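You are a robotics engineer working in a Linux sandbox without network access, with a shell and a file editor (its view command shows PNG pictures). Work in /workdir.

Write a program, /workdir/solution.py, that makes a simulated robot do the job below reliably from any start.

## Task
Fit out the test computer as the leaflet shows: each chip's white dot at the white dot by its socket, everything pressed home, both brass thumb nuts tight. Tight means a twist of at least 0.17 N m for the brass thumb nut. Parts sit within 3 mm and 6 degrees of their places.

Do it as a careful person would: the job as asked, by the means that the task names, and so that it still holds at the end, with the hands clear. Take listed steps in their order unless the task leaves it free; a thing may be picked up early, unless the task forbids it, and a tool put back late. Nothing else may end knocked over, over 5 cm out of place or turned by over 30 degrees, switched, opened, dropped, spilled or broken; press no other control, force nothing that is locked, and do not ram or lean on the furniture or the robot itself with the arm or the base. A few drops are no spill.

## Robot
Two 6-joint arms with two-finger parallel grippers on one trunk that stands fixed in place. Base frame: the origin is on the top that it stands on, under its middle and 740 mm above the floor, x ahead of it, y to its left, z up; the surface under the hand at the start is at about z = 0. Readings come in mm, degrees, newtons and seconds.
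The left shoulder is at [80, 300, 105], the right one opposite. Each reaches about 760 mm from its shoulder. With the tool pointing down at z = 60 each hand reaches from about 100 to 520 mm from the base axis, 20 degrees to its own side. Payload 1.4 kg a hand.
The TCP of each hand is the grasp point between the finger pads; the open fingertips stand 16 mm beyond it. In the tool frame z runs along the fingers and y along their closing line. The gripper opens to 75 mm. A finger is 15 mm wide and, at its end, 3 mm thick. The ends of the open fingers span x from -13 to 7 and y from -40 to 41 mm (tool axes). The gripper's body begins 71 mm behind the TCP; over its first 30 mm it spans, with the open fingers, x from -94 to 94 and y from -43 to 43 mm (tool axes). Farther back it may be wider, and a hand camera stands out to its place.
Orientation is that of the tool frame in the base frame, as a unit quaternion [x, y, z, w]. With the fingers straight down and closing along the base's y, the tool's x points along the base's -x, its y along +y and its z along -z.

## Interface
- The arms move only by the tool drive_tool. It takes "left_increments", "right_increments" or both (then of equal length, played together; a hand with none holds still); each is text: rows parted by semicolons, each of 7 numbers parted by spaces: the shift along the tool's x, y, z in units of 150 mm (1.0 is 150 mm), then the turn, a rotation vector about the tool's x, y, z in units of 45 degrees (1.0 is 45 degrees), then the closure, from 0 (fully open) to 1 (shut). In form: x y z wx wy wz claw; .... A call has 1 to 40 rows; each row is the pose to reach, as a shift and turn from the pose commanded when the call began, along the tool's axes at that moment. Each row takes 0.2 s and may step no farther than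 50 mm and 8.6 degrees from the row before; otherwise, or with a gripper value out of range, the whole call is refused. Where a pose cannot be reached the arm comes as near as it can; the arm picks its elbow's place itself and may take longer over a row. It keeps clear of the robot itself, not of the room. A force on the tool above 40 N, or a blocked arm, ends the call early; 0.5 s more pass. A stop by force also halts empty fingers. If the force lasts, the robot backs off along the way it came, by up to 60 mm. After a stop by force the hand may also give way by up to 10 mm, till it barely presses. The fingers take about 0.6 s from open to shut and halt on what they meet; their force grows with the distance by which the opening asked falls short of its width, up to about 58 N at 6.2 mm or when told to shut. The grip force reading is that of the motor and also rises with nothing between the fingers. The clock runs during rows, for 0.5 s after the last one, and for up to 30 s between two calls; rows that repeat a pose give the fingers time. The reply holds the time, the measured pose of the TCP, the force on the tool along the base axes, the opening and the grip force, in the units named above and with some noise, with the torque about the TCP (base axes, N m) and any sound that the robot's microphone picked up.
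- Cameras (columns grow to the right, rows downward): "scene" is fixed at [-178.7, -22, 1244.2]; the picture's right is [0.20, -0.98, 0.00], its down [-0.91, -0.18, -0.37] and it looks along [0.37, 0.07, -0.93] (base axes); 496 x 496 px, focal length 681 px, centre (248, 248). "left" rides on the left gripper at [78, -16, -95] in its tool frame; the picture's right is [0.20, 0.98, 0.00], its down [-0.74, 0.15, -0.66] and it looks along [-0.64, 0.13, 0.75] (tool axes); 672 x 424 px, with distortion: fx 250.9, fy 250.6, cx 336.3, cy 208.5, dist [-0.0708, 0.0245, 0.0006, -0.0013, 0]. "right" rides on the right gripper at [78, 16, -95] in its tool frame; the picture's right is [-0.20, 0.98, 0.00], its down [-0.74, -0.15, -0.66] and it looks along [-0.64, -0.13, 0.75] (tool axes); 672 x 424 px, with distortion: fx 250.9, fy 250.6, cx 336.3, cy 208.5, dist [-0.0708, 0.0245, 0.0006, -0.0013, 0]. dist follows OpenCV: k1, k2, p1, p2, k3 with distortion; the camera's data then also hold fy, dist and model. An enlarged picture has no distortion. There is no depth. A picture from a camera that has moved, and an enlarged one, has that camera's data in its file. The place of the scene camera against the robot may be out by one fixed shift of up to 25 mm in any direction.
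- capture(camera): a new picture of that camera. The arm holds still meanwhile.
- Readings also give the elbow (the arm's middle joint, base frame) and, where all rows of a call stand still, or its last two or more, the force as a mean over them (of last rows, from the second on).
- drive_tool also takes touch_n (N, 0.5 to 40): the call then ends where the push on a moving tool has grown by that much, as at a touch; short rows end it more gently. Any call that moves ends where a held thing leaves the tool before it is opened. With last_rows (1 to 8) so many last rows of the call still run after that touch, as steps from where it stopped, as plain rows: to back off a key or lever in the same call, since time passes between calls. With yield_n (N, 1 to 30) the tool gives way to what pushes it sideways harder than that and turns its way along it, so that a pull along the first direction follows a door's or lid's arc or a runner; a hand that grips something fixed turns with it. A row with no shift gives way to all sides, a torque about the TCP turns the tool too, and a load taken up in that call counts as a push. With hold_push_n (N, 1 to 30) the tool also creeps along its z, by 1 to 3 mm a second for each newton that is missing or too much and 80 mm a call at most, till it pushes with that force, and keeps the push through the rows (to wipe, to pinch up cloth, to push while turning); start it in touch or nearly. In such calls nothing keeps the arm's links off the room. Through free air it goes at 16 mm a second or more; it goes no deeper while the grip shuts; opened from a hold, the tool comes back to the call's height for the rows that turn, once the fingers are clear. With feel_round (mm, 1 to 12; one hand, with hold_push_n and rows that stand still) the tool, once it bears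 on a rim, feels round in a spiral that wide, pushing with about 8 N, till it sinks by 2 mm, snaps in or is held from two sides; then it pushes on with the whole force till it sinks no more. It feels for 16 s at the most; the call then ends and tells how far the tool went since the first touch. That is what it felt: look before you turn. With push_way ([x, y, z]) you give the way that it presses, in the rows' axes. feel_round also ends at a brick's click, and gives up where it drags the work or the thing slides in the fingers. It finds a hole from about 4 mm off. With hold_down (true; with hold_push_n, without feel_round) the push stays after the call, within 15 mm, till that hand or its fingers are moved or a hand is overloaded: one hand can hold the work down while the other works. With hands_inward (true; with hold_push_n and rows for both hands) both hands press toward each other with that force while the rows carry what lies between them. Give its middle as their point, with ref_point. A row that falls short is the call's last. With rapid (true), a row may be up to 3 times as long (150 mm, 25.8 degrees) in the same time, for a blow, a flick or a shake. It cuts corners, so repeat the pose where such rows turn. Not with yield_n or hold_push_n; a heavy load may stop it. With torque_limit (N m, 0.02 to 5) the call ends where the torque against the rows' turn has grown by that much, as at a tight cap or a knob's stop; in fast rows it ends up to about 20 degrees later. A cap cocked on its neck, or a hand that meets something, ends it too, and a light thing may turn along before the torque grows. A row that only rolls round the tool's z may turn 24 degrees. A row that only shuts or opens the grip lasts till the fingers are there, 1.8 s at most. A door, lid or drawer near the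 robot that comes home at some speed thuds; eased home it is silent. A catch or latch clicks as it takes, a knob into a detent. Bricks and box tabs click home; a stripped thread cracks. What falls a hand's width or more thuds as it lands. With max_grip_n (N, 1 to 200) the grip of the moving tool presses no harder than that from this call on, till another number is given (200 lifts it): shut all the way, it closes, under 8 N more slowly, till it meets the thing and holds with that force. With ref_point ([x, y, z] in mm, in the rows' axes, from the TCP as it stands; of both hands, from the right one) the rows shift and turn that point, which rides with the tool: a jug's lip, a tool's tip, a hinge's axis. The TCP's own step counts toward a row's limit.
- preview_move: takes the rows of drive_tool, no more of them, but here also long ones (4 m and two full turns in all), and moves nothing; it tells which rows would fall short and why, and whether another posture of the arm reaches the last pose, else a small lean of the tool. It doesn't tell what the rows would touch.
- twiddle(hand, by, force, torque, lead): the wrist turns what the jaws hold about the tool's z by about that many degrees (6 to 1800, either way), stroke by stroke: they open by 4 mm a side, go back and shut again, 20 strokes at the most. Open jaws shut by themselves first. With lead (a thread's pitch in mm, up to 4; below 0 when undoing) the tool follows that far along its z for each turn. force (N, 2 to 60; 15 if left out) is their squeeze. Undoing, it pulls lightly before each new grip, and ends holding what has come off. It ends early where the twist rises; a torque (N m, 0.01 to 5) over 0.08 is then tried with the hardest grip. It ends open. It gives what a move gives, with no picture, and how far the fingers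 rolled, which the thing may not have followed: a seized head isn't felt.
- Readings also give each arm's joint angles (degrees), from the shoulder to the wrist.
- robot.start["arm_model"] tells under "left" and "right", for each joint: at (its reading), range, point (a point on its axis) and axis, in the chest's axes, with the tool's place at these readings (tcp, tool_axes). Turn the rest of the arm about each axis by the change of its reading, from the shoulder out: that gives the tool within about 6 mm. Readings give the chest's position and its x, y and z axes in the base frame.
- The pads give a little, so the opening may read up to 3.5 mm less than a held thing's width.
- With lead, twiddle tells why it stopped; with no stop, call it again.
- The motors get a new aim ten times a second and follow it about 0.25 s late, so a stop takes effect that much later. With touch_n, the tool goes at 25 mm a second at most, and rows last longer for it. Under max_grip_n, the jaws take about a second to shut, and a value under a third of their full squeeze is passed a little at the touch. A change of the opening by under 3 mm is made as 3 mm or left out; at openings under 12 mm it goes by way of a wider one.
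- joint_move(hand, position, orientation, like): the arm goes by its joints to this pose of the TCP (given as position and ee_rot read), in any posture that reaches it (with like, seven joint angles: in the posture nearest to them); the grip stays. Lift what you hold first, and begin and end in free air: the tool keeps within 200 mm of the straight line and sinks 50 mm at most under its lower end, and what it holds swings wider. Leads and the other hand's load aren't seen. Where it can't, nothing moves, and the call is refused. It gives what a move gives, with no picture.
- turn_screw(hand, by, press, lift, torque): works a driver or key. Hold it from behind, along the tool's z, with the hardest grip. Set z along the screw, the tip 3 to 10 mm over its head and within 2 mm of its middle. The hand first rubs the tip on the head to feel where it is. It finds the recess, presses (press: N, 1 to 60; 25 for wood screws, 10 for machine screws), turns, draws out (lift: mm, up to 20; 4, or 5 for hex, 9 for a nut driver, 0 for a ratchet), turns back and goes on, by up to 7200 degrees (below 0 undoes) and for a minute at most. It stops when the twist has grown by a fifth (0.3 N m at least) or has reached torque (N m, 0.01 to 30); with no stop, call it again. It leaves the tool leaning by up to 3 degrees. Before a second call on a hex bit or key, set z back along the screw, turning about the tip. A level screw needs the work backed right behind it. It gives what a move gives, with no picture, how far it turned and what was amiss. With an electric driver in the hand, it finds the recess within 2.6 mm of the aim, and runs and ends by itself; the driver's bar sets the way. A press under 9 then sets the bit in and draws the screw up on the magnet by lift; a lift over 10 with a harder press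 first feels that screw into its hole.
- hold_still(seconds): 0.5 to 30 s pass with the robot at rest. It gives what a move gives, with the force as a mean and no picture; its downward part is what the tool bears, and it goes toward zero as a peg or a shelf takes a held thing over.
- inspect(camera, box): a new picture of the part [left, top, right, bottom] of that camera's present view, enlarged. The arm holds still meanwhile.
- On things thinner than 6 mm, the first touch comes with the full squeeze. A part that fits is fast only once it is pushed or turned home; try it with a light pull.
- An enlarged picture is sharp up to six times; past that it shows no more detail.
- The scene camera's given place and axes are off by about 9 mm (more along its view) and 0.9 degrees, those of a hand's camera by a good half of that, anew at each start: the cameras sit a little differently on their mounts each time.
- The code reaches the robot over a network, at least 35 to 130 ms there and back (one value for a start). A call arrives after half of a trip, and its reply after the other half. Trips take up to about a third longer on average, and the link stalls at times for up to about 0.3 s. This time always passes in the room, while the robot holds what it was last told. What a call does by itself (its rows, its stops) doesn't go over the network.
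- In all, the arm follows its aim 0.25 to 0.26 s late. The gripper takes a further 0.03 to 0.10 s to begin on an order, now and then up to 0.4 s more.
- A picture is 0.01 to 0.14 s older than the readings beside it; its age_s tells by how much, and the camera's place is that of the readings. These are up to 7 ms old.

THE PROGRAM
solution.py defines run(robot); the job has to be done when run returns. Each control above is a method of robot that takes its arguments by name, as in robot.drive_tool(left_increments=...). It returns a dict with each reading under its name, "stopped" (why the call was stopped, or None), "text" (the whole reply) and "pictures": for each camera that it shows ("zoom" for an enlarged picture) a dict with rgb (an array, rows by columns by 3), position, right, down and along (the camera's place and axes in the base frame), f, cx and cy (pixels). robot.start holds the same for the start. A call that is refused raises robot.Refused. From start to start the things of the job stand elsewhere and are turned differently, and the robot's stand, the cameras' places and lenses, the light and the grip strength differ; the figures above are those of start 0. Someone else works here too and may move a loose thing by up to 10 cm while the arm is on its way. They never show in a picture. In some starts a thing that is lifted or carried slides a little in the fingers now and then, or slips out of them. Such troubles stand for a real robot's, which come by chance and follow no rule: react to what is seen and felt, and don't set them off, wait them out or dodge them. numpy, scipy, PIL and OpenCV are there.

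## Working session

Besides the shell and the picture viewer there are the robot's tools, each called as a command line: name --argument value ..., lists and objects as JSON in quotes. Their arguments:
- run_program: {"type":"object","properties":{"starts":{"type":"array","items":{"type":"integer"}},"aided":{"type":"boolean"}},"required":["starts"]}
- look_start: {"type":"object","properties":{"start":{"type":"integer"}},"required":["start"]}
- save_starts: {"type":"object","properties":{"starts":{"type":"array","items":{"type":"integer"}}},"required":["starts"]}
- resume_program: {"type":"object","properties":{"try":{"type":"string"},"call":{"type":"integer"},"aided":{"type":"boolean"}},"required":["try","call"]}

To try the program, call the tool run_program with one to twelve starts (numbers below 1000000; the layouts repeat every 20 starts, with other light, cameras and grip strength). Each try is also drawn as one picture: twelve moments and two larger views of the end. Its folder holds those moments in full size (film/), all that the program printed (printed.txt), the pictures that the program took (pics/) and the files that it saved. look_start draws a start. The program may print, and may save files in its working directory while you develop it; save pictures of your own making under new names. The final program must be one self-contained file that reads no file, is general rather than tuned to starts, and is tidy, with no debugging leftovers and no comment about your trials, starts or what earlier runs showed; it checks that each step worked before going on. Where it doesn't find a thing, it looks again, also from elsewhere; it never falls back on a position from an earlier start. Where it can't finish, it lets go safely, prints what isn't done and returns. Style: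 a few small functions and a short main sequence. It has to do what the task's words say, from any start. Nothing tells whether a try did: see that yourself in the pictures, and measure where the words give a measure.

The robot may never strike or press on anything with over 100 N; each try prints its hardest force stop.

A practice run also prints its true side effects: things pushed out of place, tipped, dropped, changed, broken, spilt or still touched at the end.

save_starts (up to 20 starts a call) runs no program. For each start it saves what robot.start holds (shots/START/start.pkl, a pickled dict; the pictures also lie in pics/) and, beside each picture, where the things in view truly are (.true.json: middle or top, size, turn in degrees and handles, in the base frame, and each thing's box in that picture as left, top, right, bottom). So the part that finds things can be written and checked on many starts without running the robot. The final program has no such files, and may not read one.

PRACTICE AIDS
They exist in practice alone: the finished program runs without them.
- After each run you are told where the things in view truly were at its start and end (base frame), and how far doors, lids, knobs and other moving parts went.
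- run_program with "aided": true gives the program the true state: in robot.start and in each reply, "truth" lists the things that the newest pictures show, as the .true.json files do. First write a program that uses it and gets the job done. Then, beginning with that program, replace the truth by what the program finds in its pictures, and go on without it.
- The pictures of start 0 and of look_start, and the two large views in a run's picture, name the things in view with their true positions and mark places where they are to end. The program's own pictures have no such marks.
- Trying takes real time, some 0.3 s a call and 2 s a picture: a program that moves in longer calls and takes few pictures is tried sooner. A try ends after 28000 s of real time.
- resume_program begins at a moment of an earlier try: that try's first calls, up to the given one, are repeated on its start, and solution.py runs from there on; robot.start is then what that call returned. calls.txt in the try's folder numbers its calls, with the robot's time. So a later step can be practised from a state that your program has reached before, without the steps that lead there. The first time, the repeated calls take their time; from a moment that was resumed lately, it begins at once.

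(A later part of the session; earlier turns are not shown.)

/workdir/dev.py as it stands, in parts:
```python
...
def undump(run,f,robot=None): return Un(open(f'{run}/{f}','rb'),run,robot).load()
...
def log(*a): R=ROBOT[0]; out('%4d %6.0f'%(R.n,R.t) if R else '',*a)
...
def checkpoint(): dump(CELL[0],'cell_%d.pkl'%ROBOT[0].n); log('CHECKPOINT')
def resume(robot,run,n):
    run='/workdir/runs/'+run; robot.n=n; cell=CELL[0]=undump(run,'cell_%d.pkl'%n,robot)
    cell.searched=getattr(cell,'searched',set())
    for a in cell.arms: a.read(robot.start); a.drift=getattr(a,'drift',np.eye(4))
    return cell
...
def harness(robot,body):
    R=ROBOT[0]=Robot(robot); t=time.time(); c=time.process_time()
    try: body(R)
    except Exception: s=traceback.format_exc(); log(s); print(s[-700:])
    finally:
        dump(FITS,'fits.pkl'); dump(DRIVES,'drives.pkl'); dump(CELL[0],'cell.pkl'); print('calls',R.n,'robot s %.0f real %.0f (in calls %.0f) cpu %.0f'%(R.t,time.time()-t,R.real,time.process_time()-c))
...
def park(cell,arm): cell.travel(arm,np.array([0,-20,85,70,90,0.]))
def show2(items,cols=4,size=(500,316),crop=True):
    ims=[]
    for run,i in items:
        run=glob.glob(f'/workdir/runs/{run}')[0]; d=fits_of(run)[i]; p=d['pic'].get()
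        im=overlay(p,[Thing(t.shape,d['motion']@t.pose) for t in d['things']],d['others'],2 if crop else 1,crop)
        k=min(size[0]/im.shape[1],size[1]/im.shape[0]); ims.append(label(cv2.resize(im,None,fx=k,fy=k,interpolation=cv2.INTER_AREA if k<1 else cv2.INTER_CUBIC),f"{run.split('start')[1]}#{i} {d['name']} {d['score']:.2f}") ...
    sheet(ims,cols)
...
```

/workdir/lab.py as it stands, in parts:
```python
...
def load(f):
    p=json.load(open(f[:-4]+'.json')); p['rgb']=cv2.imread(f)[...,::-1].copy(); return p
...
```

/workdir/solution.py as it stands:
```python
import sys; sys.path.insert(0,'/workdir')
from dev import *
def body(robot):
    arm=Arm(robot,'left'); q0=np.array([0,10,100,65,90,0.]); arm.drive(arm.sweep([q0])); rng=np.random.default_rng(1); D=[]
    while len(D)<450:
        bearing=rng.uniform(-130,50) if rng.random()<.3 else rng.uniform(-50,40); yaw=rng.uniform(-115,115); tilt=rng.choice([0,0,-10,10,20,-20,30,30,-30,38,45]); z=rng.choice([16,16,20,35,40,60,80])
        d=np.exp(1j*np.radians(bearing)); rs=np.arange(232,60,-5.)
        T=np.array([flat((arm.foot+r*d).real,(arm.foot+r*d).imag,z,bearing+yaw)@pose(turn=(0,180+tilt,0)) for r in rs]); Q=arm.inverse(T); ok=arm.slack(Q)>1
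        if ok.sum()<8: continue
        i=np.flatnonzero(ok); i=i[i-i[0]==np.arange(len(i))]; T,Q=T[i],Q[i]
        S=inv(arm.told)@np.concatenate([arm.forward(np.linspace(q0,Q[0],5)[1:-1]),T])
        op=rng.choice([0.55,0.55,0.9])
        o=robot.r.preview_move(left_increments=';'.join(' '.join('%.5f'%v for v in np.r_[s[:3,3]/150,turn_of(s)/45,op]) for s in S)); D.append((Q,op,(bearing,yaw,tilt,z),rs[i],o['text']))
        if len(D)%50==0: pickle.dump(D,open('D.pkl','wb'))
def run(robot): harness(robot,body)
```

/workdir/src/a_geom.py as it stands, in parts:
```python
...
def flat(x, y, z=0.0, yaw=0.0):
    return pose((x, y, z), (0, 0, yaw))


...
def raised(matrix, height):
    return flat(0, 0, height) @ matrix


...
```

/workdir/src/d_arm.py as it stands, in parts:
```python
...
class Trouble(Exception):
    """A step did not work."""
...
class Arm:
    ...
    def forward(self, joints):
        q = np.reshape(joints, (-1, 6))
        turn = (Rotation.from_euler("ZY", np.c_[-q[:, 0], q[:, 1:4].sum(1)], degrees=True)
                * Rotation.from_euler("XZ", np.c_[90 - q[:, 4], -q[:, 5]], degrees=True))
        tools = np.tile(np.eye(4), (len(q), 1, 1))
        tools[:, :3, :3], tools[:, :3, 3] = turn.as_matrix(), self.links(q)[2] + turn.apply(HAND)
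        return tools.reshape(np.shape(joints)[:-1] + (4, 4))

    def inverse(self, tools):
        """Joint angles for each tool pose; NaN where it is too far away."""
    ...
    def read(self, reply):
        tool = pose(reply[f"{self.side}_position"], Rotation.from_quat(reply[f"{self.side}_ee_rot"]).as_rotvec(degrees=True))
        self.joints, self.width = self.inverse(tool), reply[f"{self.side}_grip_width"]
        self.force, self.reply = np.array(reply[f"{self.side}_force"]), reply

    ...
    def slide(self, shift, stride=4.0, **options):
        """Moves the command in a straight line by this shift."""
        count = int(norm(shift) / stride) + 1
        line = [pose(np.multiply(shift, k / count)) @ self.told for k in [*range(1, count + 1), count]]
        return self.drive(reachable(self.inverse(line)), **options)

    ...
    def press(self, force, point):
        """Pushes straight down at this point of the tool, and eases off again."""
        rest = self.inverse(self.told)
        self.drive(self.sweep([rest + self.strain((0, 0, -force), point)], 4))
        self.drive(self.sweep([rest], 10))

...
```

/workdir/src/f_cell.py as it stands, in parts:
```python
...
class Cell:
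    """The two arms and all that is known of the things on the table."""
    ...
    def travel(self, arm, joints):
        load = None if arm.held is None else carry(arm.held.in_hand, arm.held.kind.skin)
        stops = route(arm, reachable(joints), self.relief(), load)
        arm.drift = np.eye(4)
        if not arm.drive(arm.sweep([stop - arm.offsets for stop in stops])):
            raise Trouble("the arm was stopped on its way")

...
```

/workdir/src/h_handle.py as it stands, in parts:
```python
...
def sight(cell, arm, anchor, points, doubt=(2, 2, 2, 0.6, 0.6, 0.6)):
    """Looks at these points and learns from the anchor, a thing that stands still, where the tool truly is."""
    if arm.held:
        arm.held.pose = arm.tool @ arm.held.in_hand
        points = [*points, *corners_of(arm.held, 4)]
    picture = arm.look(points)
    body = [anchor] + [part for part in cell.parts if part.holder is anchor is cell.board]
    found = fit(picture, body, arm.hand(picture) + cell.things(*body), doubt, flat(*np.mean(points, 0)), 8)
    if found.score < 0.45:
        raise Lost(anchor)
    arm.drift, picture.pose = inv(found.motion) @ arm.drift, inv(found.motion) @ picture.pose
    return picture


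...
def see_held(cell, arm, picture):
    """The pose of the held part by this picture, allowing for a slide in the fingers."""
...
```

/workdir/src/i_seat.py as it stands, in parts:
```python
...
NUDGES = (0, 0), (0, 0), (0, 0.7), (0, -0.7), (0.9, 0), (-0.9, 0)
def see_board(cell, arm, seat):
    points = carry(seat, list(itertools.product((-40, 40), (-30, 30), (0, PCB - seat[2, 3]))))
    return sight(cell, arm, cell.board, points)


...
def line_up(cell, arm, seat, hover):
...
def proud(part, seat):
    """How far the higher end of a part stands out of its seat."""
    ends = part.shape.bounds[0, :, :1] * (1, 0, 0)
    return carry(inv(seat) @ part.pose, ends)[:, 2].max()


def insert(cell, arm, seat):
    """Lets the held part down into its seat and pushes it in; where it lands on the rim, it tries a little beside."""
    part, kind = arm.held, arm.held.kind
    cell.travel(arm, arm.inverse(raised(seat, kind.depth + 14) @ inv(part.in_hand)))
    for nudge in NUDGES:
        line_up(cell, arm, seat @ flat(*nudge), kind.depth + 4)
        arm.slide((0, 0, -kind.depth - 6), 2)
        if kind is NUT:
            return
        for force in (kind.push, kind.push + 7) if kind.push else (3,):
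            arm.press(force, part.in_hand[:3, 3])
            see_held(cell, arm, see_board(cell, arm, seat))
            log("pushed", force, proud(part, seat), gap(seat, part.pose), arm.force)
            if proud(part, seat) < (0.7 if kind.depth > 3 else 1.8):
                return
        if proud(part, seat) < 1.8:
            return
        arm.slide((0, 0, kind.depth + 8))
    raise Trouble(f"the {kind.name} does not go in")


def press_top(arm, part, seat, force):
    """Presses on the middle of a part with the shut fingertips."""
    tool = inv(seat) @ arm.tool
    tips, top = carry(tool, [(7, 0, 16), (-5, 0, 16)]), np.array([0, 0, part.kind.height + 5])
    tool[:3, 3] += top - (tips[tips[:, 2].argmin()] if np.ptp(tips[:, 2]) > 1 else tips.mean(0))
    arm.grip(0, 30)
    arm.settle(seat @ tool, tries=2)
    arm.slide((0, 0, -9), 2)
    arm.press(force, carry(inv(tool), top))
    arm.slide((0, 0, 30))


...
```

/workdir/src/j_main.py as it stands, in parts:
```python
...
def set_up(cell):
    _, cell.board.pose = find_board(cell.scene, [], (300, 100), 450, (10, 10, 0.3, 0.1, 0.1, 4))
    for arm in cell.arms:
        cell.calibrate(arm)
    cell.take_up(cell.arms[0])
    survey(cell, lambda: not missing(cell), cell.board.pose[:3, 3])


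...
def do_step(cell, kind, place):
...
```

```bash
cd /workdir && cat > old/sol_full.py <<'E'
import sys; sys.path.insert(0,'/workdir')
from dev import *
RESUME=None
def body(robot):
    if RESUME: cell=resume(robot,*RESUME)
    else: cell=Cell(robot); set_up(cell); checkpoint()
    done=sum(p.holder is cell.board for p in cell.parts)
    try:
        for k,(kind,place) in list(enumerate(SEATS))[done:]:
            log('STEP',k,kind.name); do_step(cell,kind,place); checkpoint(); done=k+1
        cell.park(cell.active)
    finally: print('steps done',done)
def run(robot): harness(robot,body)
E
sed "s/^RESUME=None/RESUME=('041_start13',106)/" old/sol_full.py > solution.py; ls runs/041_start13 | head -20
```

```text
calls.txt
cell.pkl
cell_106.pkl
drives.pkl
film
film.png
fits.pkl
log.txt
pics
printed.txt
solution.py
```

resume_program --try "runs/041_start13" --call 106 --aided true

```text
start 13: the program ran to its end; ended at 429 s after 124 calls; force stops 0; side effects: pc video is still touched; picture: runs/043_start13/film.png
truly, at the start (base frame, mm): card clamp bar middle [467.0, 111.0, 4.0], turned 20.0 degrees; processor chip middle [244.0, 211.0, 16.0], turned -86.0 degrees; video chip middle [331.0, 257.0, 16.0], turned 94.0 degrees; test rom chip middle [239.0, 284.0, 16.0], turned 94.0 degrees; test rom chip middle [285.0, 280.0, 16.0], turned -86.0 degrees; clock chip middle [289.0, 212.0, 18.0], turned -86.0 degrees; heat sink middle [474.0, 253.0, 6.0], turned -95.0 degrees; blade fuse middle [256.0, 391.0, 3.0], turned -31.0 degrees; blade fuse middle [164.0, 208.0, 3.0], turned -29.0 degrees; memory module middle [159.0, -190.0, 20.0], turned -86.0 degrees; memory module middle [187.0, -188.0, 20.0], turned -86.0 degrees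; memory module middle [215.0, -186.0, 20.0], turned -86.0 degrees; memory module middle [242.0, -184.0, 20.0], turned -86.0 degrees; blue plug-in card middle [312.0, -179.0, 41.0], turned -86.0 degrees; yellow plug-in card middle [346.0, -177.0, 41.0], turned -86.0 degrees; red plug-in card middle [278.0, -181.0, 41.0], turned -86.0 degrees
truly, at the end (base frame, mm): card clamp bar middle [467.0, 111.0, 4.0], turned 20.0 degrees; processor chip middle [277.0, 118.0, 20.0], turned -90.0 degrees; video chip middle [277.0, 47.0, 25.0], turned -90.0 degrees; heat sink middle [474.0, 253.0, 6.0], turned -95.0 degrees; blade fuse middle [164.0, 208.0, 3.0], turned -29.0 degrees; memory module middle [159.0, -190.0, 20.0], turned -86.0 degrees; memory module middle [187.0, -188.0, 20.0], turned -86.0 degrees; memory module middle [215.0, -186.0, 20.0], turned -86.0 degrees; memory module middle [242.0, -184.0, 20.0], turned -86.0 degrees; blue plug-in card middle [312.0, -179.0, 41.0], turned -86.0 degrees; yellow plug-in card middle [346.0, -177.0, 41.0], turned -86.0 degrees; red plug-in card middle [278.0, -181.0, 41.0], turned -86.0 degrees; brass thumb nut middle [462.0, -31.0, 7.0], turned -172.0 degrees; brass thumb nut middle [424.0, -152.0, 7.0], turned -21.0 degrees; test computer board middle [315.0, 30.0, 51.0], turned -90.0 degrees; chip holder middle [315.0, 248.0, 8.0], turned -86.0 degrees
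steps done 1
Traceback (most recent call last):
  File "/workdir/dev.py", line 113, in harness
    try: body(R)
         ~~~~^^^
  File "solution.py", line 10, in body
    log('STEP',k,kind.name); do_step(cell,kind,place); checkpoint(); done=k+1
                             ~~~~~~~^^^^^^^^^^^^^^^^^
  File "/workdir/all.py", line 1584, in do_step
  File "/workdir/all.py", line 1566, in recover
  File "/workdir/all.py", line 1581, in do_step
  File "/workdir/all.py", line 1553, in fit_part
  File "/workdir/all.py", line 1449, in insert
core.Trouble: the video chip does not go in

calls 230 robot s 429 real 136 (in calls 113) cpu 23
```

```bash
cd /workdir && cat runs/043_start13/log.txt | cut -c1-200
```

```text
 106      0 STEP 0 processor
 106      0 MOVE processor left True 2.6655438148659787 [244.28 204.12  11.51   0.03   0.03 -87.17] tilt 10.0 [-1.4   0.   20.43]
 109    215    fit#0 sight TRAY 0.92 n=171 [-2.7  0.6 -1.3 -0.6  0.2 -0.5] 0.1s
 109    215    fit#1 see_part processor 0.98 n=57 [ 0.6 -1.6 -0.  -0.   0.  -0. ] 0.0s
 111    218    fit#2 sight TRAY 0.92 n=505 [-0.  -0.7 -0.5  0.4  0.2  0.3] 0.1s
 111    218    fit#3 see_part processor 0.98 n=94 [-0.2  1.2 -0.1 -0.3 -0.   0.3] 0.0s
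 114    222    fit#4 sight TRAY 0.90 n=489 [-0.3 -0.5  0.3  0.2  0.1 -0.1] 0.1s
 114    222    fit#5 see_part processor 0.98 n=90 [ 0.   0.  -0.1 -0.3 -0.   0.2] 0.0s
 115    224 gripped [-0.01 -0.   -0.19  0.   -0.22 -0.  ] 15.2
 118    229    fit#6 sight BOARD 0.67 n=715 [-2.9 -0.1 -1.7 -0.3  0.2 -0.4] 1.9s
 118    229    fit#7 see_held processor 0.89 n=133 [-0.4 -0.1 -0.5 -0.4  0.1  0.4] 0.0s
 118    229    fit#8 see_held processor 0.90 n=133 [-0.5  0.2 -1.1  0.   0.1  0.3] 0.2s
 118    229 miss [ -1.54   0.57 -12.58   0.28   0.18  -0.67] in hand [-0.4  -0.11 -0.52 -0.42  0.1   0.38]
 122    237    fit#9 sight BOARD 0.73 n=676 [0.6 0.7 0.6 0.  0.  0.3] 1.9s
 122    237    fit#10 see_held processor 0.94 n=116 [-0.9 -0.1 -0.3 -0.4 -0.3 -0.9] 0.0s
 122    237    fit#11 see_held processor 0.95 n=116 [-0.9 -0.3  0.  -0.9 -0.5 -0.9] 0.5s
 122    237 miss [ 0.77  0.47  1.18 -0.19  0.3   1.51] in hand [-0.91 -0.08 -0.34 -0.37 -0.31 -0.89]
 124    242    fit#12 sight BOARD 0.71 n=632 [ 0.1 -0.  -0.4 -0.  -0.   0. ] 1.7s
 124    242    fit#13 see_held processor 0.92 n=116 [-0.9 -0.3 -0.8 -0.6 -0.3 -0.9] 0.0s
 124    242    fit#14 see_held processor 0.96 n=117 [-0.9 -0.3 -0.8 -0.8 -0.6 -0.8] 0.2s
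 124    242 miss [-0.05  0.54  0.18  0.22  0.12  0.12] in hand [-0.9  -0.34 -0.79 -0.62 -0.29 -0.88]
 128    251    fit#15 sight BOARD 0.70 n=620 [-0.8 -0.3  0.1  0.1 -0.  -0.2] 1.5s
 128    251    fit#16 see_held processor 0.87 n=135 [-0.5  0.1 -0.5 -0.3  0.2  0.4] 0.1s
 128    251    fit#17 see_held processor 0.92 n=119 [-0.9  0.3 -0.9  0.  -0.6 -0.8] 0.1s
 128    251 pushed 18 1.553369003678482 [ 0.39 -0.33  1.23 -0.73  0.64  0.87] [-1.7  1.5  2.6]
 131    258    fit#18 sight BOARD 0.61 n=748 [-0.1 -0.5  0.3 -0.   0.  -0. ] 1.8s
 131    258    fit#19 see_seated processor 0.96 n=111 [ 0.2  0.1  0.4 -0.6  0.5  0. ] 0.0s
 131    258 seen at seat 0.964443339101288 0.6509990778202921 [ 0.22  0.12  0.39 -0.59  0.47  0.05]
 139    279    fit#20 sight BOARD 0.64 n=754 [ 0.5  0.6 -0.5 -0.1 -0.1 -0.1] 1.8s
 139    279    fit#21 see_seated processor 0.89 n=83 [-0.2  0.1 -0.2 -0.4 -0.2  0.1] 0.0s
 139    279 seen at seat 0.891847753602282 -0.06774466725536119 [-0.16  0.13 -0.24 -0.4  -0.24  0.1 ]
 139    279 CHECKPOINT
 139    279 STEP 1 video chip
 139    279 MOVE video chip left True 0.604598657475508 [329.86 249.82  11.5    0.01  -0.02  92.01] tilt -1.4033418597069752e-14 [ 1.   0.  19.8]
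 142    285    fit#22 sight TRAY 0.97 n=342 [-0.5  2.4 -1.9 -0.1  0.   0.4] 0.1s
 142    285    fit#23 see_part video chip 0.94 n=71 [ 0.3 -1.1 -0.  -0.1  0.  -0.4] 0.0s
 144    288    fit#24 sight TRAY 0.85 n=441 [-0.1 -0.5 -0.  -0.  -0.2 -0.1] 0.1s
 144    288    fit#25 see_part video chip 0.93 n=95 [ 0.1 -0.1 -0.  -0.2  0.  -0.3] 0.0s
 147    291    fit#26 sight TRAY 0.81 n=478 [ 0.2 -0.6  0.1 -0.2  0.  -0.1] 0.1s
 147    291    fit#27 see_part video chip 0.86 n=91 [ 0.   0.1 -0.  -0.   0.  -0.1] 0.0s
 148    294 gripped [ 0.26  0.    1.21 -0.   -0.1   0.  ] 15.2
 151    304    fit#28 sight BOARD 0.87 n=578 [-0.8 -0.6 -0.9 -0.   0.1 -0.1] 0.1s
 151    304    fit#29 see_held video chip 0.56 n=103 [-0.7  1.  -0.6 -0.1  0.1  0.9] 0.1s
 151    304    fit#30 see_held video chip 0.64 n=89 [-0.9  2.2 -1.3  4.3 -0.2  0.8] 0.4s
 151    304 miss [  0.18  -0.59 -12.29   0.08  -0.06  -1.17] in hand [-0.73  1.03 -0.6  -0.08  0.12  0.93]
 154    309    fit#31 sight BOARD 0.83 n=443 [ 0.1 -0.   0.3 -0.1  0.   0. ] 0.1s
 154    309    fit#32 see_held video chip 0.81 n=98 [-1.   0.6 -0.4  0.  -0.1  0.8] 0.0s
 154    309    fit#33 see_held video chip 0.84 n=75 [-1.1  0.5  0.  -1.  -0.1  0.5] 0.4s
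 154    309 miss [ 0.66  0.37  0.02 -0.26  0.18 -0.09] in hand [-0.99  0.59 -0.37  0.04 -0.08  0.78]
 158    315    fit#34 sight BOARD 0.78 n=456 [ 0.1  0.5 -0.1  0.   0.   0.1] 0.1s
 158    315    fit#35 see_held video chip 0.78 n=80 [-0.8  0.7 -0.3 -0.2 -0.2  0.7] 0.0s
 158    315    fit#36 see_held video chip 0.77 n=80 [-0.9  1.  -0.1  0.3 -0.1  0.7] 0.5s
 158    315 miss [-0.15  0.26 -0.66  0.33  0.16  0.1 ] in hand [-0.82  0.73 -0.32 -0.18 -0.22  0.67]
 162    322    fit#37 sight BOARD 0.84 n=444 [-0.3 -0.5 -0.  -0.  -0.  -0.1] 0.1s
 162    322    fit#38 see_held video chip 0.78 n=99 [-1.1  0.5 -0.3  0.  -0.3  0.7] 0.0s
 162    322    fit#39 see_held video chip 0.85 n=91 [-1.1  0.7 -0.1  0.2 -0.3  0.7] 0.5s
 162    322 pushed 18 1.9272583288147094 [ 0.19 -0.08  1.81 -0.28 -0.35 -0.12] [-0.8  0.6  1.8]
 165    328    fit#40 sight BOARD 0.81 n=451 [ 0.1  0.3  0.1 -0.   0.   0.1] 0.1s
 165    328    fit#41 see_held video chip 0.77 n=101 [-0.8  1.  -0.6  0.  -0.1  0.7] 0.0s
 165    328    fit#42 see_held video chip 0.94 n=88 [-0.9  1.2 -0.3  0.3 -0.2  0.8] 0.2s
 165    328 SLID 0.7745816993641871 0.9353208290130122
 165    328 pushed 25 2.0925028621881805 [ 0.14  0.16  2.09 -0.01 -0.24 -0.14] [ 1.7 -2.2  2.2]
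 167    330    fit#43 sight BOARD 0.82 n=469 [-0.3 -0.   0.2  0.1  0.1 -0.1] 0.1s
 167    330    fit#44 see_held video chip 0.88 n=88 [ 0.1 -0.4  0.4 -0.   0.1 -0.1] 0.0s
 167    330    fit#45 see_held video chip 0.91 n=87 [ 0.  -0.3  0.6  0.1  0.1 -0.2] 0.0s
 167    330 miss [ 0.2  -0.6  -0.5  -0.31 -0.19  0.23] in hand [ 0.07 -0.44  0.36 -0.03  0.11 -0.15]
 171    337    fit#46 sight BOARD 0.82 n=464 [ 0.4  0.2 -0.3 -0.1 -0.   0.1] 0.1s
 171    337    fit#47 see_held video chip 0.85 n=71 [-0.2 -0.3  0.2  0.1  0.  -0.1] 0.0s
 171    337    fit#48 see_held video chip 0.90 n=90 [-0.2 -0.2  0.4  0.2  0.1 -0.1] 0.0s
 171    337 miss [ 0.91  0.33 -0.79 -0.22 -0.04  0.05] in hand [-0.16 -0.32  0.23  0.07  0.01 -0.15]
 173    339    fit#49 sight BOARD 0.85 n=458 [ 0.3  0.   0.2  0.  -0.   0. ] 0.1s
 173    339    fit#50 see_held video chip 0.85 n=90 [-0.  -0.4  0.2  0.1 -0.  -0.1] 0.0s
 173    339    fit#51 see_held video chip 0.90 n=90 [-0.1 -0.2  0.5  0.2  0.  -0.1] 0.1s
 173    339 miss [ 0.53  0.09  0.45  0.01  0.04 -0.02] in hand [-0.03 -0.37  0.24  0.09 -0.01 -0.14]
 177    346    fit#52 sight BOARD 0.82 n=443 [-0.3 -0.   0.1  0.  -0.  -0. ] 0.1s
 177    346    fit#53 see_held video chip 0.81 n=99 [-0.1 -0.1  0.2 -0.1 -0.  -0. ] 0.0s
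 177    346    fit#54 see_held video chip 0.90 n=91 [-0.2  0.2  0.6  0.2  0.  -0. ] 0.3s
 177    346 pushed 18 2.0457816172908734 [ 0.25  0.18  1.95 -0.22 -0.18  0.12] [-0.6 -0.1  4. ]
 180    352    fit#55 sight BOARD 0.83 n=451 [-0.4 -0.5 -0.1 -0.  -0.  -0.1] 0.1s
 180    352    fit#56 see_held video chip 0.95 n=88 [-0.6 -0.3  0.2 -0.  -0.1 -0.2] 0.0s
 180    352    fit#57 see_held video chip 0.84 n=98 [-0.6 -0.2  0.3  0.1 -0.2 -0.2] 0.4s
 180    352 pushed 25 2.190678390142086 [ 0.22  0.36  2.18 -0.02 -0.21  0.08] [-0.4  1.6  1.4]
 182    354    fit#58 sight BOARD 0.81 n=466 [0.2 0.4 0.3 0.1 0.  0. ] 0.1s
 182    354    fit#59 see_held video chip 0.92 n=89 [ 0.1 -0.5  0.3  0.1 -0.  -0.3] 0.0s
 182    354    fit#60 see_held video chip 0.93 n=90 [ 0.1 -0.5  0.5  0.2 -0.1 -0.3] 0.0s
 182    354 miss [ 0.84 -0.83  1.8  -0.24 -0.08  0.03] in hand [ 0.07 -0.54  0.34  0.08 -0.03 -0.27]
 185    358    fit#61 sight BOARD 0.86 n=462 [ 0.5  0.3 -0.2 -0.1 -0.   0.1] 0.1s
 185    358    fit#62 see_held video chip 0.79 n=78 [-0.  -0.2  0.2  0.1 -0.1 -0.1] 0.0s
 185    358    fit#63 see_held video chip 0.87 n=72 [-0.1  0.   0.5  0.4 -0.2 -0.1] 0.4s
 185    358 miss [ 0.35  0.5   0.18 -0.15  0.11  0.05] in hand [-0.03 -0.24  0.16  0.08 -0.11 -0.12]
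 189    365    fit#64 sight BOARD 0.85 n=440 [-0.2 -0.4 -0.3 -0.  -0.  -0. ] 0.1s
 189    365    fit#65 see_held video chip 0.92 n=92 [-0.  -0.2  0.1  0.1 -0.2 -0.2] 0.0s
 189    365    fit#66 see_held video chip 0.92 n=92 [-0.  -0.1  0.2  0.1 -0.2 -0.2] 0.0s
 189    365 pushed 18 2.22049361484879 [ 0.19  0.09  2.22 -0.01 -0.15 -0.03] [ 0.9 -1.   3. ]
 192    371    fit#67 sight BOARD 0.83 n=435 [ 0.5  0.2  0.1 -0.  -0.   0.1] 0.1s
 192    371    fit#68 see_held video chip 0.95 n=88 [-0.  -0.2  0.2 -0.  -0.1 -0.2] 0.0s
 192    371    fit#69 see_held video chip 0.93 n=89 [-0.  -0.1  0.4  0.1 -0.1 -0.2] 0.0s
 192    371 pushed 25 2.2611055308264203 [ 0.19  0.12  2.25 -0.02 -0.19 -0.  ] [-0.1 -2.6  2.8]
 194    373    fit#70 sight BOARD 0.83 n=455 [-0.5 -0.   0.3  0.1  0.1 -0. ] 0.1s
 194    373    fit#71 see_held video chip 0.91 n=87 [ 0.1 -0.5  0.4  0.   0.2 -0.3] 0.0s
 194    373    fit#72 see_held video chip 0.92 n=86 [ 0.  -0.4  0.6  0.2  0.2 -0.3] 0.0s
 194    373 miss [-1.08  0.22  0.69 -0.05 -0.13  0.11] in hand [ 0.07 -0.51  0.38  0.03  0.17 -0.27]
 197    377    fit#73 sight BOARD 0.81 n=475 [ 0.3  0.1 -0.  -0.1 -0.   0. ] 0.1s
 197    377    fit#74 see_held video chip 0.90 n=89 [ 0.2 -0.4  0.3  0.   0.1 -0.2] 0.0s
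 197    377    fit#75 see_held video chip 0.91 n=90 [ 0.1 -0.2  0.6  0.2  0.1 -0.2] 0.1s
 197    377 miss [ 0.32 -0.07 -0.02 -0.12 -0.04  0.09] in hand [ 0.16 -0.43  0.32  0.04  0.07 -0.22]
 201    384    fit#76 sight BOARD 0.81 n=438 [-0.3  0.  -0.4 -0.   0.1 -0. ] 0.1s
 201    384    fit#77 see_held video chip 0.95 n=88 [-0.  -0.3  0.2  0.  -0.1 -0.2] 0.0s
 201    384    fit#78 see_held video chip 0.95 n=88 [-0.  -0.1  0.4  0.1 -0.  -0.2] 0.0s
 201    384 pushed 18 2.1960754196102026 [-0.2   0.3   2.19  0.01 -0.21 -0.03] [-1.2  0.5  1.6]
 204    390    fit#79 sight BOARD 0.78 n=437 [-0.2 -0.3 -0.  -0.  -0.  -0. ] 0.1s
 204    390    fit#80 see_held video chip 0.94 n=88 [-0.2 -0.3  0.2  0.1 -0.  -0.2] 0.0s
 204    390    fit#81 see_held video chip 0.94 n=88 [-0.3 -0.2  0.3  0.3 -0.  -0.2] 0.1s
 204    390 pushed 25 2.280702594580497 [-0.19  0.36  2.27 -0.02 -0.32 -0.02] [-0.4  0.3  3. ]
 206    391    fit#82 sight BOARD 0.79 n=457 [-0.2  0.4  0.3  0.1  0.   0. ] 0.1s
 206    391    fit#83 see_held video chip 0.81 n=96 [-0.2 -0.3  0.3 -0.1  0.1 -0.3] 0.0s
 206    391    fit#84 see_held video chip 0.90 n=87 [-0.2 -0.2  0.5  0.   0.1 -0.3] 0.2s
 206    391 miss [ 0.47 -2.07 -0.16 -0.19 -0.18  0.12] in hand [-0.18 -0.35  0.32 -0.07  0.07 -0.3 ]
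 209    396    fit#85 sight BOARD 0.84 n=433 [ 0.5 -0.1  0.2 -0.1 -0.1  0. ] 0.1s
 209    396    fit#86 see_held video chip 0.86 n=71 [-0.4 -0.2  0.2  0.1  0.1 -0.5] 0.0s
 209    396    fit#87 see_held video chip 0.85 n=71 [-0.5 -0.1  0.8 -0.3  0.1 -0.6] 0.4s
 209    396 miss [ 0.38 -0.33  0.03 -0.05 -0.12  0.05] in hand [-0.4  -0.24  0.23  0.06  0.07 -0.45]
 213    403    fit#88 sight BOARD 0.80 n=449 [-0.1 -0.  -0.5 -0.   0.1 -0. ] 0.1s
 213    403    fit#89 see_held video chip 0.77 n=106 [ 0.2 -0.  -0.   0.1 -0.4  0.3] 0.0s
 213    403    fit#90 see_held video chip 0.95 n=88 [-0.1  0.   0.   0.2 -0.2 -0.4] 0.1s
 213    403 SLID 0.7730029958108858 0.9501618299824577
 213    403 pushed 18 2.540985818859857 [ 0.05  0.33  2.42  0.27 -0.27  0.05] [-1.7  0.9  1.1]
 216    409    fit#91 sight BOARD 0.78 n=445 [ 0.   0.1 -0.   0.   0.   0. ] 0.1s
 216    409    fit#92 see_held video chip 0.94 n=88 [-0.1 -0.2  0.2 -0.  -0.  -0. ] 0.0s
 216    409    fit#93 see_held video chip 0.93 n=88 [-0.1 -0.2  0.2  0.  -0.  -0. ] 0.0s
 216    409 pushed 25 2.4254962513267984 [ 0.08  0.25  2.31  0.26 -0.29  0.01] [-2.5  1.8  1.6]
 218    410    fit#94 sight BOARD 0.83 n=444 [-0.1  0.2  0.5  0.   0.   0. ] 0.1s
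 218    410    fit#95 see_held video chip 0.90 n=73 [ 0.1 -0.4  0.2  0.  -0.1  0. ] 0.0s
 218    410    fit#96 see_held video chip 0.90 n=73 [ 0.  -0.4  0.3 -0.1 -0.1 -0. ] 0.0s
 218    410 miss [-0.47  1.1  -0.94 -0.68  0.18 -0.04] in hand [ 0.06 -0.39  0.24  0.04 -0.09  0.01]
 220    413    fit#97 sight BOARD 0.85 n=435 [ 0.1 -0.4 -0.2 -0.  -0.1 -0. ] 0.1s
 220    413    fit#98 see_held video chip 0.93 n=89 [ 0.1 -0.2  0.1  0.   0.1 -0.1] 0.0s
 220    413    fit#99 see_held video chip 0.93 n=89 [ 0.1 -0.2  0.1  0.   0.  -0.1] 0.0s
 220    413 miss [-0.1  -0.87  0.11 -0.21 -0.09  0.02] in hand [ 0.09 -0.18  0.11  0.02  0.05 -0.07]
 222    415    fit#100 sight BOARD 0.82 n=470 [-0.2  0.2  0.2  0.   0.  -0. ] 0.1s
 222    415    fit#101 see_held video chip 0.92 n=88 [-0.3 -0.3  0.3 -0.1  0.   0. ] 0.0s
 222    415    fit#102 see_held video chip 0.91 n=87 [-0.3 -0.2  0.4  0.   0.   0. ] 0.0s
 222    415 miss [ 0.12 -0.   -0.47  0.22 -0.08 -0.14] in hand [-0.29 -0.27  0.26 -0.06  0.03  0.01]
 226    422    fit#103 sight BOARD 0.81 n=451 [ 0.5 -0.2 -0.4 -0.1  0.   0. ] 0.1s
 226    422    fit#104 see_held video chip 0.94 n=89 [ 0.1 -0.3  0.3 -0.1 -0.  -0. ] 0.0s
 226    422    fit#105 see_held video chip 0.94 n=89 [ 0.1 -0.2  0.3 -0.  -0.  -0. ] 0.0s
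 226    422 pushed 18 2.5528579535976585 [ 0.15  0.63  2.44 -0.25 -0.04 -0.02] [-1.2 -0.8  3.3]
 229    427    fit#106 sight BOARD 0.82 n=441 [-0.  -0.1  0.  -0.  -0.  -0. ] 0.1s
 229    427    fit#107 see_held video chip 0.98 n=89 [ 0.3 -0.2  0.2 -0.1 -0.1 -0. ] 0.0s
 229    427    fit#108 see_held video chip 0.98 n=88 [ 0.3 -0.1  0.3 -0.  -0.1 -0.1] 0.0s
 229    427 pushed 25 2.508506902361896 [ 0.18  0.63  2.45 -0.15 -0.21 -0.03] [-1.5 -0.9  3.3]
 230    429 TROUBLE Trouble('the video chip does not go in')
 230    429 Traceback (most recent call last):
  File "/workdir/dev.py", line 113, in harness
    try: body(R)
         ~~~~^^^
  File "solution.py", line 10, in body
    log('STEP',k,kind.name); do_step(cell,kind,place); checkpoint(); done=k+1
                             ~~~~~~~^^^^^^^^^^^^^^^^^
  File "/workdir/all.py", line 1584, in do_step
  File "/workdir/all.py", line 1566, in recover
  File "/workdir/all.py", line 1581, in do_step
  File "/workdir/all.py", line 1553, in fit_part
  File "/workdir/all.py", line 1449, in insert
core.Trouble: the video chip does not go in
```

```bash
cd /workdir && python -c "
from dev import *
show2([('043_start13',i) for i in (17,27,39,42,108,106)],cols=3,size=(640,400))"; grep -n -i -A12 '"video' shots/13/pics/000_scene.true.json | head -40
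```

```text
1:{"time_s": 0.0, "things": [{"name": "card clamp bar", "centre": [467.0, 111.0, 4.0], "size": [18.0, 118.0, 8.0], "yaw": 20.0, "tilt": 0, "foot_top_z": [0.0, 8.0], "box": [227, 139, 282, 154]}, {"name": "processor chip", "centre": [244.0, 211.0, 16.0], "size": [51.0, 16.0, 8.0], "yaw": -86.0, "tilt": 0, "foot_top_z": [12.0, 20.0], "box": [151, 207, 177, 223]}, {"name": "video chip", "centre": [331.0, 257.0, 16.0], "size": [51.0, 16.0, 8.0], "yaw": 94.0, "tilt": 0, "foot_top_z": [12.0, 20.0], "box": [151, 162, 176, 177]}, {"name": "test rom chip", "centre": [239.0, 284.0, 16.0], "size": [36.0, 16.0, 8.0], "yaw": 94.0, "tilt": 0, "foot_top_z": [12.0, 20.0], "box": [121, 195, 140, 208]}, {"name": "test rom chip", "centre": [285.0, 280.0, 16.0], "size": [36.0, 16.0, 8.0], "yaw": -86.0, "tilt": 0, "foot_top_z": [12.0, 20.0], "box": [134, 178, 153, 190]}, {"name": "clock chip", "centre": [289.0, 212.0, 18.0], "size": [30.0, 16.0, 13.0], "yaw": -86.0, "tilt": 0, "foot_top_z": [12.0, 25.0], "box": [165, 189, 181, 201]}, {"name": "heat sink", "centre": [474.0, 253.0, 6.0], "size": [54.0, 19.0, 13.0], "yaw": -95.0, "tilt": 0, "foot_top_z": [0.0, 13.0], "box": [184, 107, 210, 128]}, {"name": "blade fuse", "centre": [256.0, 391.0, 3.0], "size": [19.0, 5.0, 19.0], "yaw": -31.0, "tilt": 90, "foot_top_z": [0.0, 5.0], "box": [87, 172, 98, 183]}, {"name": "blade fuse", "centre": [164.0, 208.0, 3.0], "size": [19.0, 5.0, 19.0], "yaw": -29.0, "tilt": 90, "foot_top_z": [0.0, 5.0], "box": [142, 246, 154, 258]}, {"name": "memory module", "centre": [159.0, -190.0, 20.0], "size": [89.0, 4.0, 24.0], "yaw": -86.0, "tilt": 2, "foot_top_z": [7.0, 32.0], "box": [306, 329, 352, 347]}, {"name": "memory module", "centre": [187.0, -188.0, 20.0], "size": [89.0, 4.0, 24.0], "yaw": -86.0, "tilt":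 2, "foot_top_z": [7.0, 32.0], "box": [311, 315, 356, 334]}, {"name": "memory module", "centre": [215.0, -186.0, 20.0], "size": [89.0, 4.0, 24.0], "yaw": -86.0, "tilt": 2, "foot_top_z": [7.0, 32.0], "box": [316, 302, 361, 320]}, {"name": "memory module", "centre": [242.0, -184.0, 20.0], "size": [89.0, 4.0, 24.0], "yaw": -86.0, "tilt": 2, "foot_top_z": [7.0, 32.0], "box": [321, 288, 366, 307]}, {"name": "blue plug-in card", "centre": [312.0, -179.0, 41.0], "size": [100.0, 4.0, 68.0], "yaw": -86.0, "tilt": 1, "foot_top_z": [7.0, 75.0], "box": [330, 249, 386, 274]}, {"name": "yellow plug-in card", "centre": [346.0, -177.0, 41.0], "size": [100.0, 4.0, 68.0], "yaw": -86.0, "tilt": 1, "foot_top_z": [7.0, 75.0], "box": [336, 233, 391, 258]}, {"name": "red plug-in card", "centre": [278.0, -181.0, 41.0], "size": [100.0, 4.0, 68.0], "yaw": -86.0, "tilt": 1, "foot_top_z": [7.0, 75.0], "box": [324, 266, 380, 290]}]}
```

View /workdir/v/a.png

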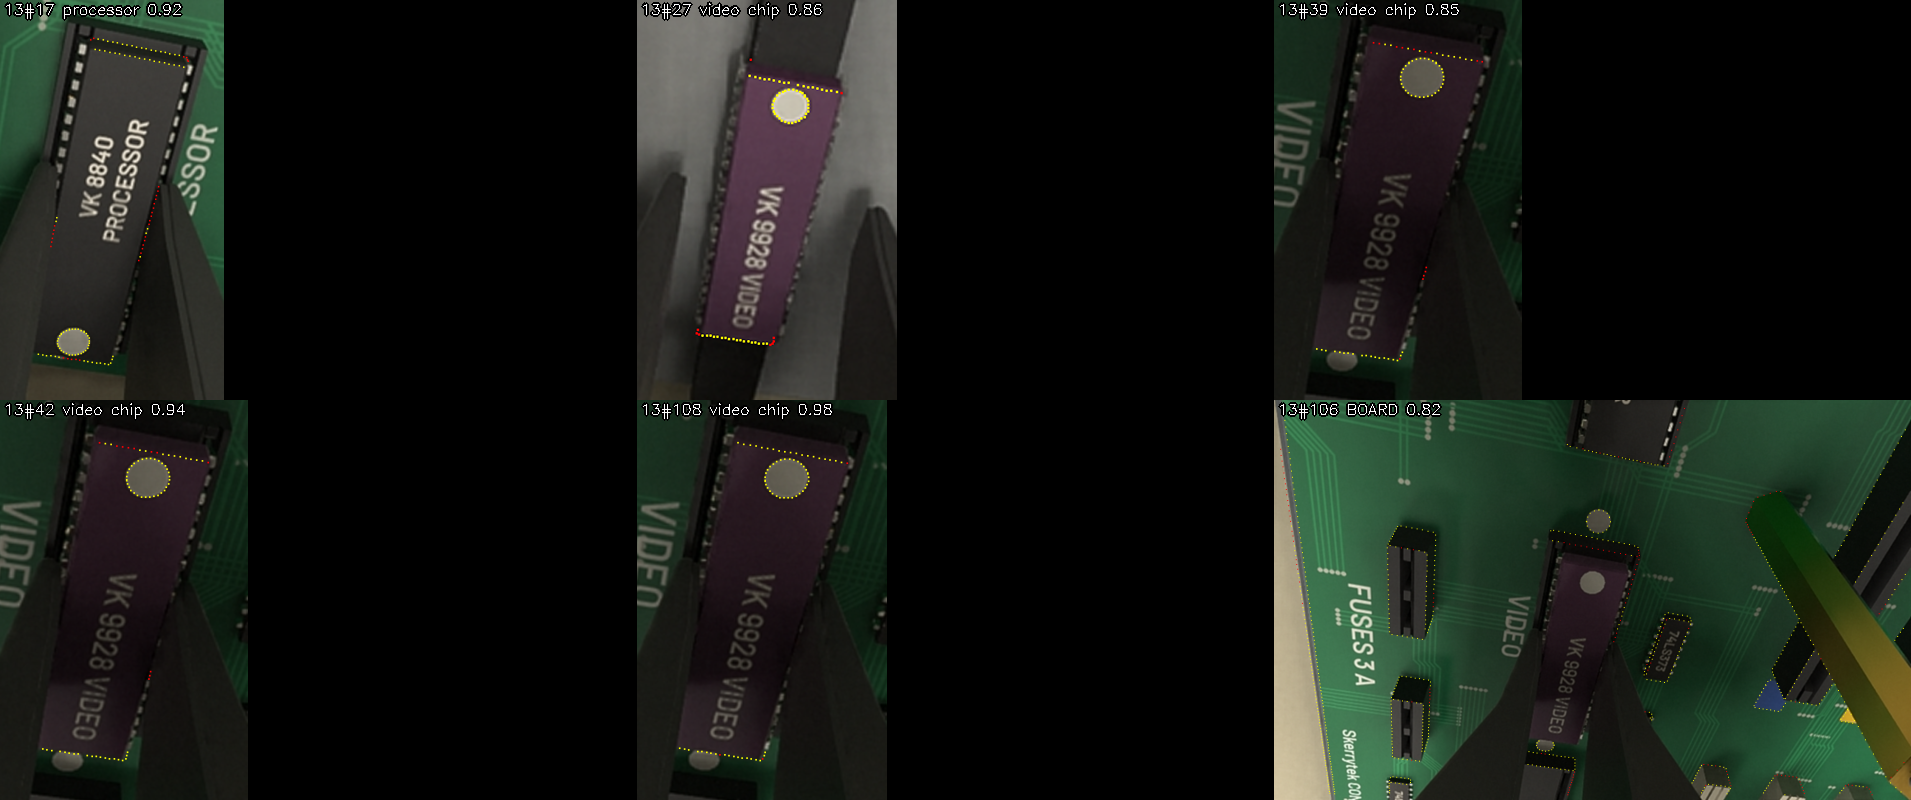

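```bash
cd /workdir && ls runs/043_start13/pics | head -8; ls runs/043_start13/pics | wc -l; python - <<'E'
import json,glob
for f in sorted(glob.glob('/workdir/runs/043_start13/pics/*.true.json')):
    d=json.load(open(f))
    t=[(t['centre'],t['foot_top_z'],t['tilt']) for t in d['things'] if 'video' in t['name']]
    if 'left' in f and t: print(f[-22:],d['time_s'],t)
E
```

```text
129_zoom.json
129_zoom.png
133_zoom.json
133_zoom.png
135_zoom.json
135_zoom.png
138_zoom.json
138_zoom.png
80
```

```bash
cd /workdir && sed -n 1,6p runs/043_start13/calls.txt | cut -c1-150; sed -n '160,168p' runs/043_start13/calls.txt | cut -c1-150; grep -n "def truth" -A3 dev.py; python - <<'E'
from dev import *
D=undump('runs/043_start13','drives.pkl'); c=undump('runs/043_start13','cell.pkl'); a=c.arms[0]
for d in D:
    if 140<d['n']<182: print(d['n'],a.forward(d['told']+d['offsets'])[:3,3],a.forward(d['joints']+d['offsets'])[:3,3],d['force'])
E
```

```text
1 2.5 s drive_tool
2 5.4 s drive_tool
3 7.3 s drive_tool
4 7.4 s inspect
5 7.8 s inspect
6 16.4 s drive_tool
160 320.7 s drive_tool
161 322.4 s drive_tool
162 322.5 s inspect
163 326.6 s drive_tool
164 328.5 s drive_tool
165 328.7 s inspect
166 330.4 s drive_tool
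167 330.7 s inspect
168 332.9 s drive_tool
96:def truth(name):
97-    return [(t['centre'],t['foot_top_z'],t['yaw'],t['tilt']) for t in (ROBOT[0].truth or []) if name in t['name']]
98-G['truth']=truth
99-def checkpoint(): dump(CELL[0],'cell_%d.pkl'%ROBOT[0].n); log('CHECKPOINT')
141 [329.83 250.82  91.3 ] [328.59 249.62  92.04] [-1.3  1.  -1. ]
143 [328.79 251.92  39.65] [329.56 252.23  41.81] [-0.7 -0.8  0.7]
145 [328.67 251.49  32.38] [329.67 251.29  34.1 ] [ 0.3 -0.1  1. ]
146 [328.67 251.49  27.36] [328.38 251.79  29.19] [ 0.6 -0.1  1.3]
148 [328.67 251.49  27.36] [328.18 251.09  28.16] [0.4 0.  1.1]
149 [328.66 251.49  51.45] [326.89 251.6   48.72] [ 0.1 -0.3 -1.7]
150 [275.54  36.54  51.29] [275.4   35.59  53.33] [ 0.9 -1.1  1. ]
152 [275.35  35.85  38.34] [275.6   35.27  39.89] [ 0.1 -1.5  1.1]
153 [275.29  35.65  39.02] [275.29  34.97  41.08] [-0.6 -0.8  0.7]
155 [275.93  36.11  39.07] [275.2   35.38  40.43] [-0.2  1.1  0.7]
156 [276.42  36.13  39.47] [276.6   35.46  40.42] [-0.7  0.  -0.3]
157 [276.06  36.1   39.89] [276.11  35.45  41.61] [ 0.  -1.5 -0.6]
159 [276.06  36.11  31.37] [276.21  35.45  36.39] [ 0.7 -0.9  2.6]
160 [266.56  36.16  -2.39] [275.    35.16  35.04] [ 1.5 -2.8 20. ]
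161 [276.06  36.11  31.37] [276.01  35.46  36.19] [-0.8  0.6  1.8]
163 [262.05  37.23 -15.18] [274.7   34.87  34.34] [-0.1 -0.5 25.1]
164 [276.06  36.11  31.37] [275.81  35.26  36.59] [ 1.7 -2.2  2.2]
166 [276.06  36.1   41.89] [275.3   35.97  41.34] [-3.6  2.8 -2. ]
168 [275.44  36.14  39.32] [275.21  36.35  40.53] [0.9 0.2 1.1]
169 [275.58  35.62  39.51] [275.61  35.25  41.91] [ 0.  -0.1  1.1]
170 [275.49  35.76  38.86] [275.2   35.15  41.43] [-0.5  0.2  0.9]
172 [276.28  36.03  38.31] [275.71  35.53  40.33] [-0.4 -0.5  0.5]
174 [276.28  36.03  29.79] [276.21  35.63  36.31] [ 1.  -1.3  3.4]
175 [267.14  35.92  -3.85] [275.51  35.23  34.94] [ 1.  -1.6 19.6]
176 [276.28  36.03  29.79] [276.21  35.53  36.3 ] [-0.6 -0.1  4. ]
178 [262.96  36.51 -16.68] [274.7   35.24  34.06] [ 0.1 -0.8 25.4]
179 [276.28  36.03  29.79] [276.31  35.33  36.41] [-0.4  1.6  1.4]
181 [276.28  36.03  40.32] [275.51  36.34  39.14] [-1.5  1.5 -1.4]
```

```bash
cd /workdir && python - <<'E'
import re
s=open('src/i_seat.py').read()
a=s.index("def insert("); b=s.index("def press_top(")
s=s[:a]+'''def insert(cell, arm, seat):
    """Lets the held part down into its seat and pushes it in; where it lands on the rim, it tries a little beside."""
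    part, kind = arm.held, arm.held.kind
    cell.travel(arm, arm.inverse(raised(seat, kind.depth + 14) @ inv(part.in_hand)))
    for nudge in NUDGES:
        line_up(cell, arm, seat @ flat(*nudge), kind.depth + 4)
        arm.slide((0, 0, -kind.depth - 6), 2)
        if kind is NUT:
            return
        for force in (kind.push, kind.push + 7) if kind.push else (3,):
            arm.press(force, part.in_hand[:3, 3])
            if kind.depth < 3:
                return
            see_held(cell, arm, see_board(cell, arm, seat))
            log("pushed", force, proud(part, seat), gap(seat, part.pose), arm.force)
            if proud(part, seat) < 1:
                return
        if proud(part, seat) < 2.5:
            return
        arm.slide((0, 0, kind.depth + 8))
    raise Trouble(f"the {kind.name} does not go in")


'''+s[b:]
open('src/i_seat.py','w').write(s)
s=open('src/h_handle.py').read()
s=s.replace("flat(*np.mean(points, 0)), 8)","flat(*np.mean(points, 0)), 8, 0.6)")
open('src/h_handle.py','w').write(s)
E
cat > summ.py <<'E'
import sys,glob,re
def num(l): return re.sub(r'(\d\.\d\d)\d+',r'\1',re.sub(r'\s+',' ',l)).replace('[ ','[')
for pat in sys.argv[1:]:
  for run in sorted(glob.glob('/workdir/runs/'+pat)):
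    print('==',run.split('/')[-1]); cur=''
    for l in open(run+'/log.txt'):
        w=l.split()
        if len(w)<3: continue
        if w[2]=='STEP':
            if cur: print(cur)
            cur=f'{w[0]} #{w[3]} {w[4][:5]}'
        elif not cur: continue
        elif w[2]=='MOVE': cur+=' %s%s t%.0f'%('L' if ' left ' in l else 'R','' if 'True' in l else '(relay)',float(l.split('tilt')[1].split()[0]))
        elif w[2]=='miss': cur+='.'
        elif w[2]=='pushed': cur+=' p%s=%.1f'%(w[3],float(w[4]))
        elif w[2]=='seen': cur+=' s%.1f(%.2f)'%(float(w[6]),float(w[5]))
        elif w[2]=='SLID': cur+=' SLID'
        elif w[2]=='stood': cur+=' stood%.0f'%float(w[3])
        elif w[2]=='stroke': cur+=' stroke%s..%s'%(w[3],w[4])
        elif w[2]=='tighten': cur+=' T'+w[4][0]
        elif w[2]=='TROUBLE': cur+=' !!@%s %s'%(w[0],' '.join(w[3:]))
        elif w[2]=='REPLY': cur+=' <%s@%s>'%(l.split('|')[1].strip()[:30],w[0])
        elif w[2]=='NO': cur+=' NOROUTE@'+w[0]
        elif w[2]=='LOOKOUT': cur+=' look'
    print(cur)
E
cp old/sol_full.py solution.py
```

```text
(no output)
```

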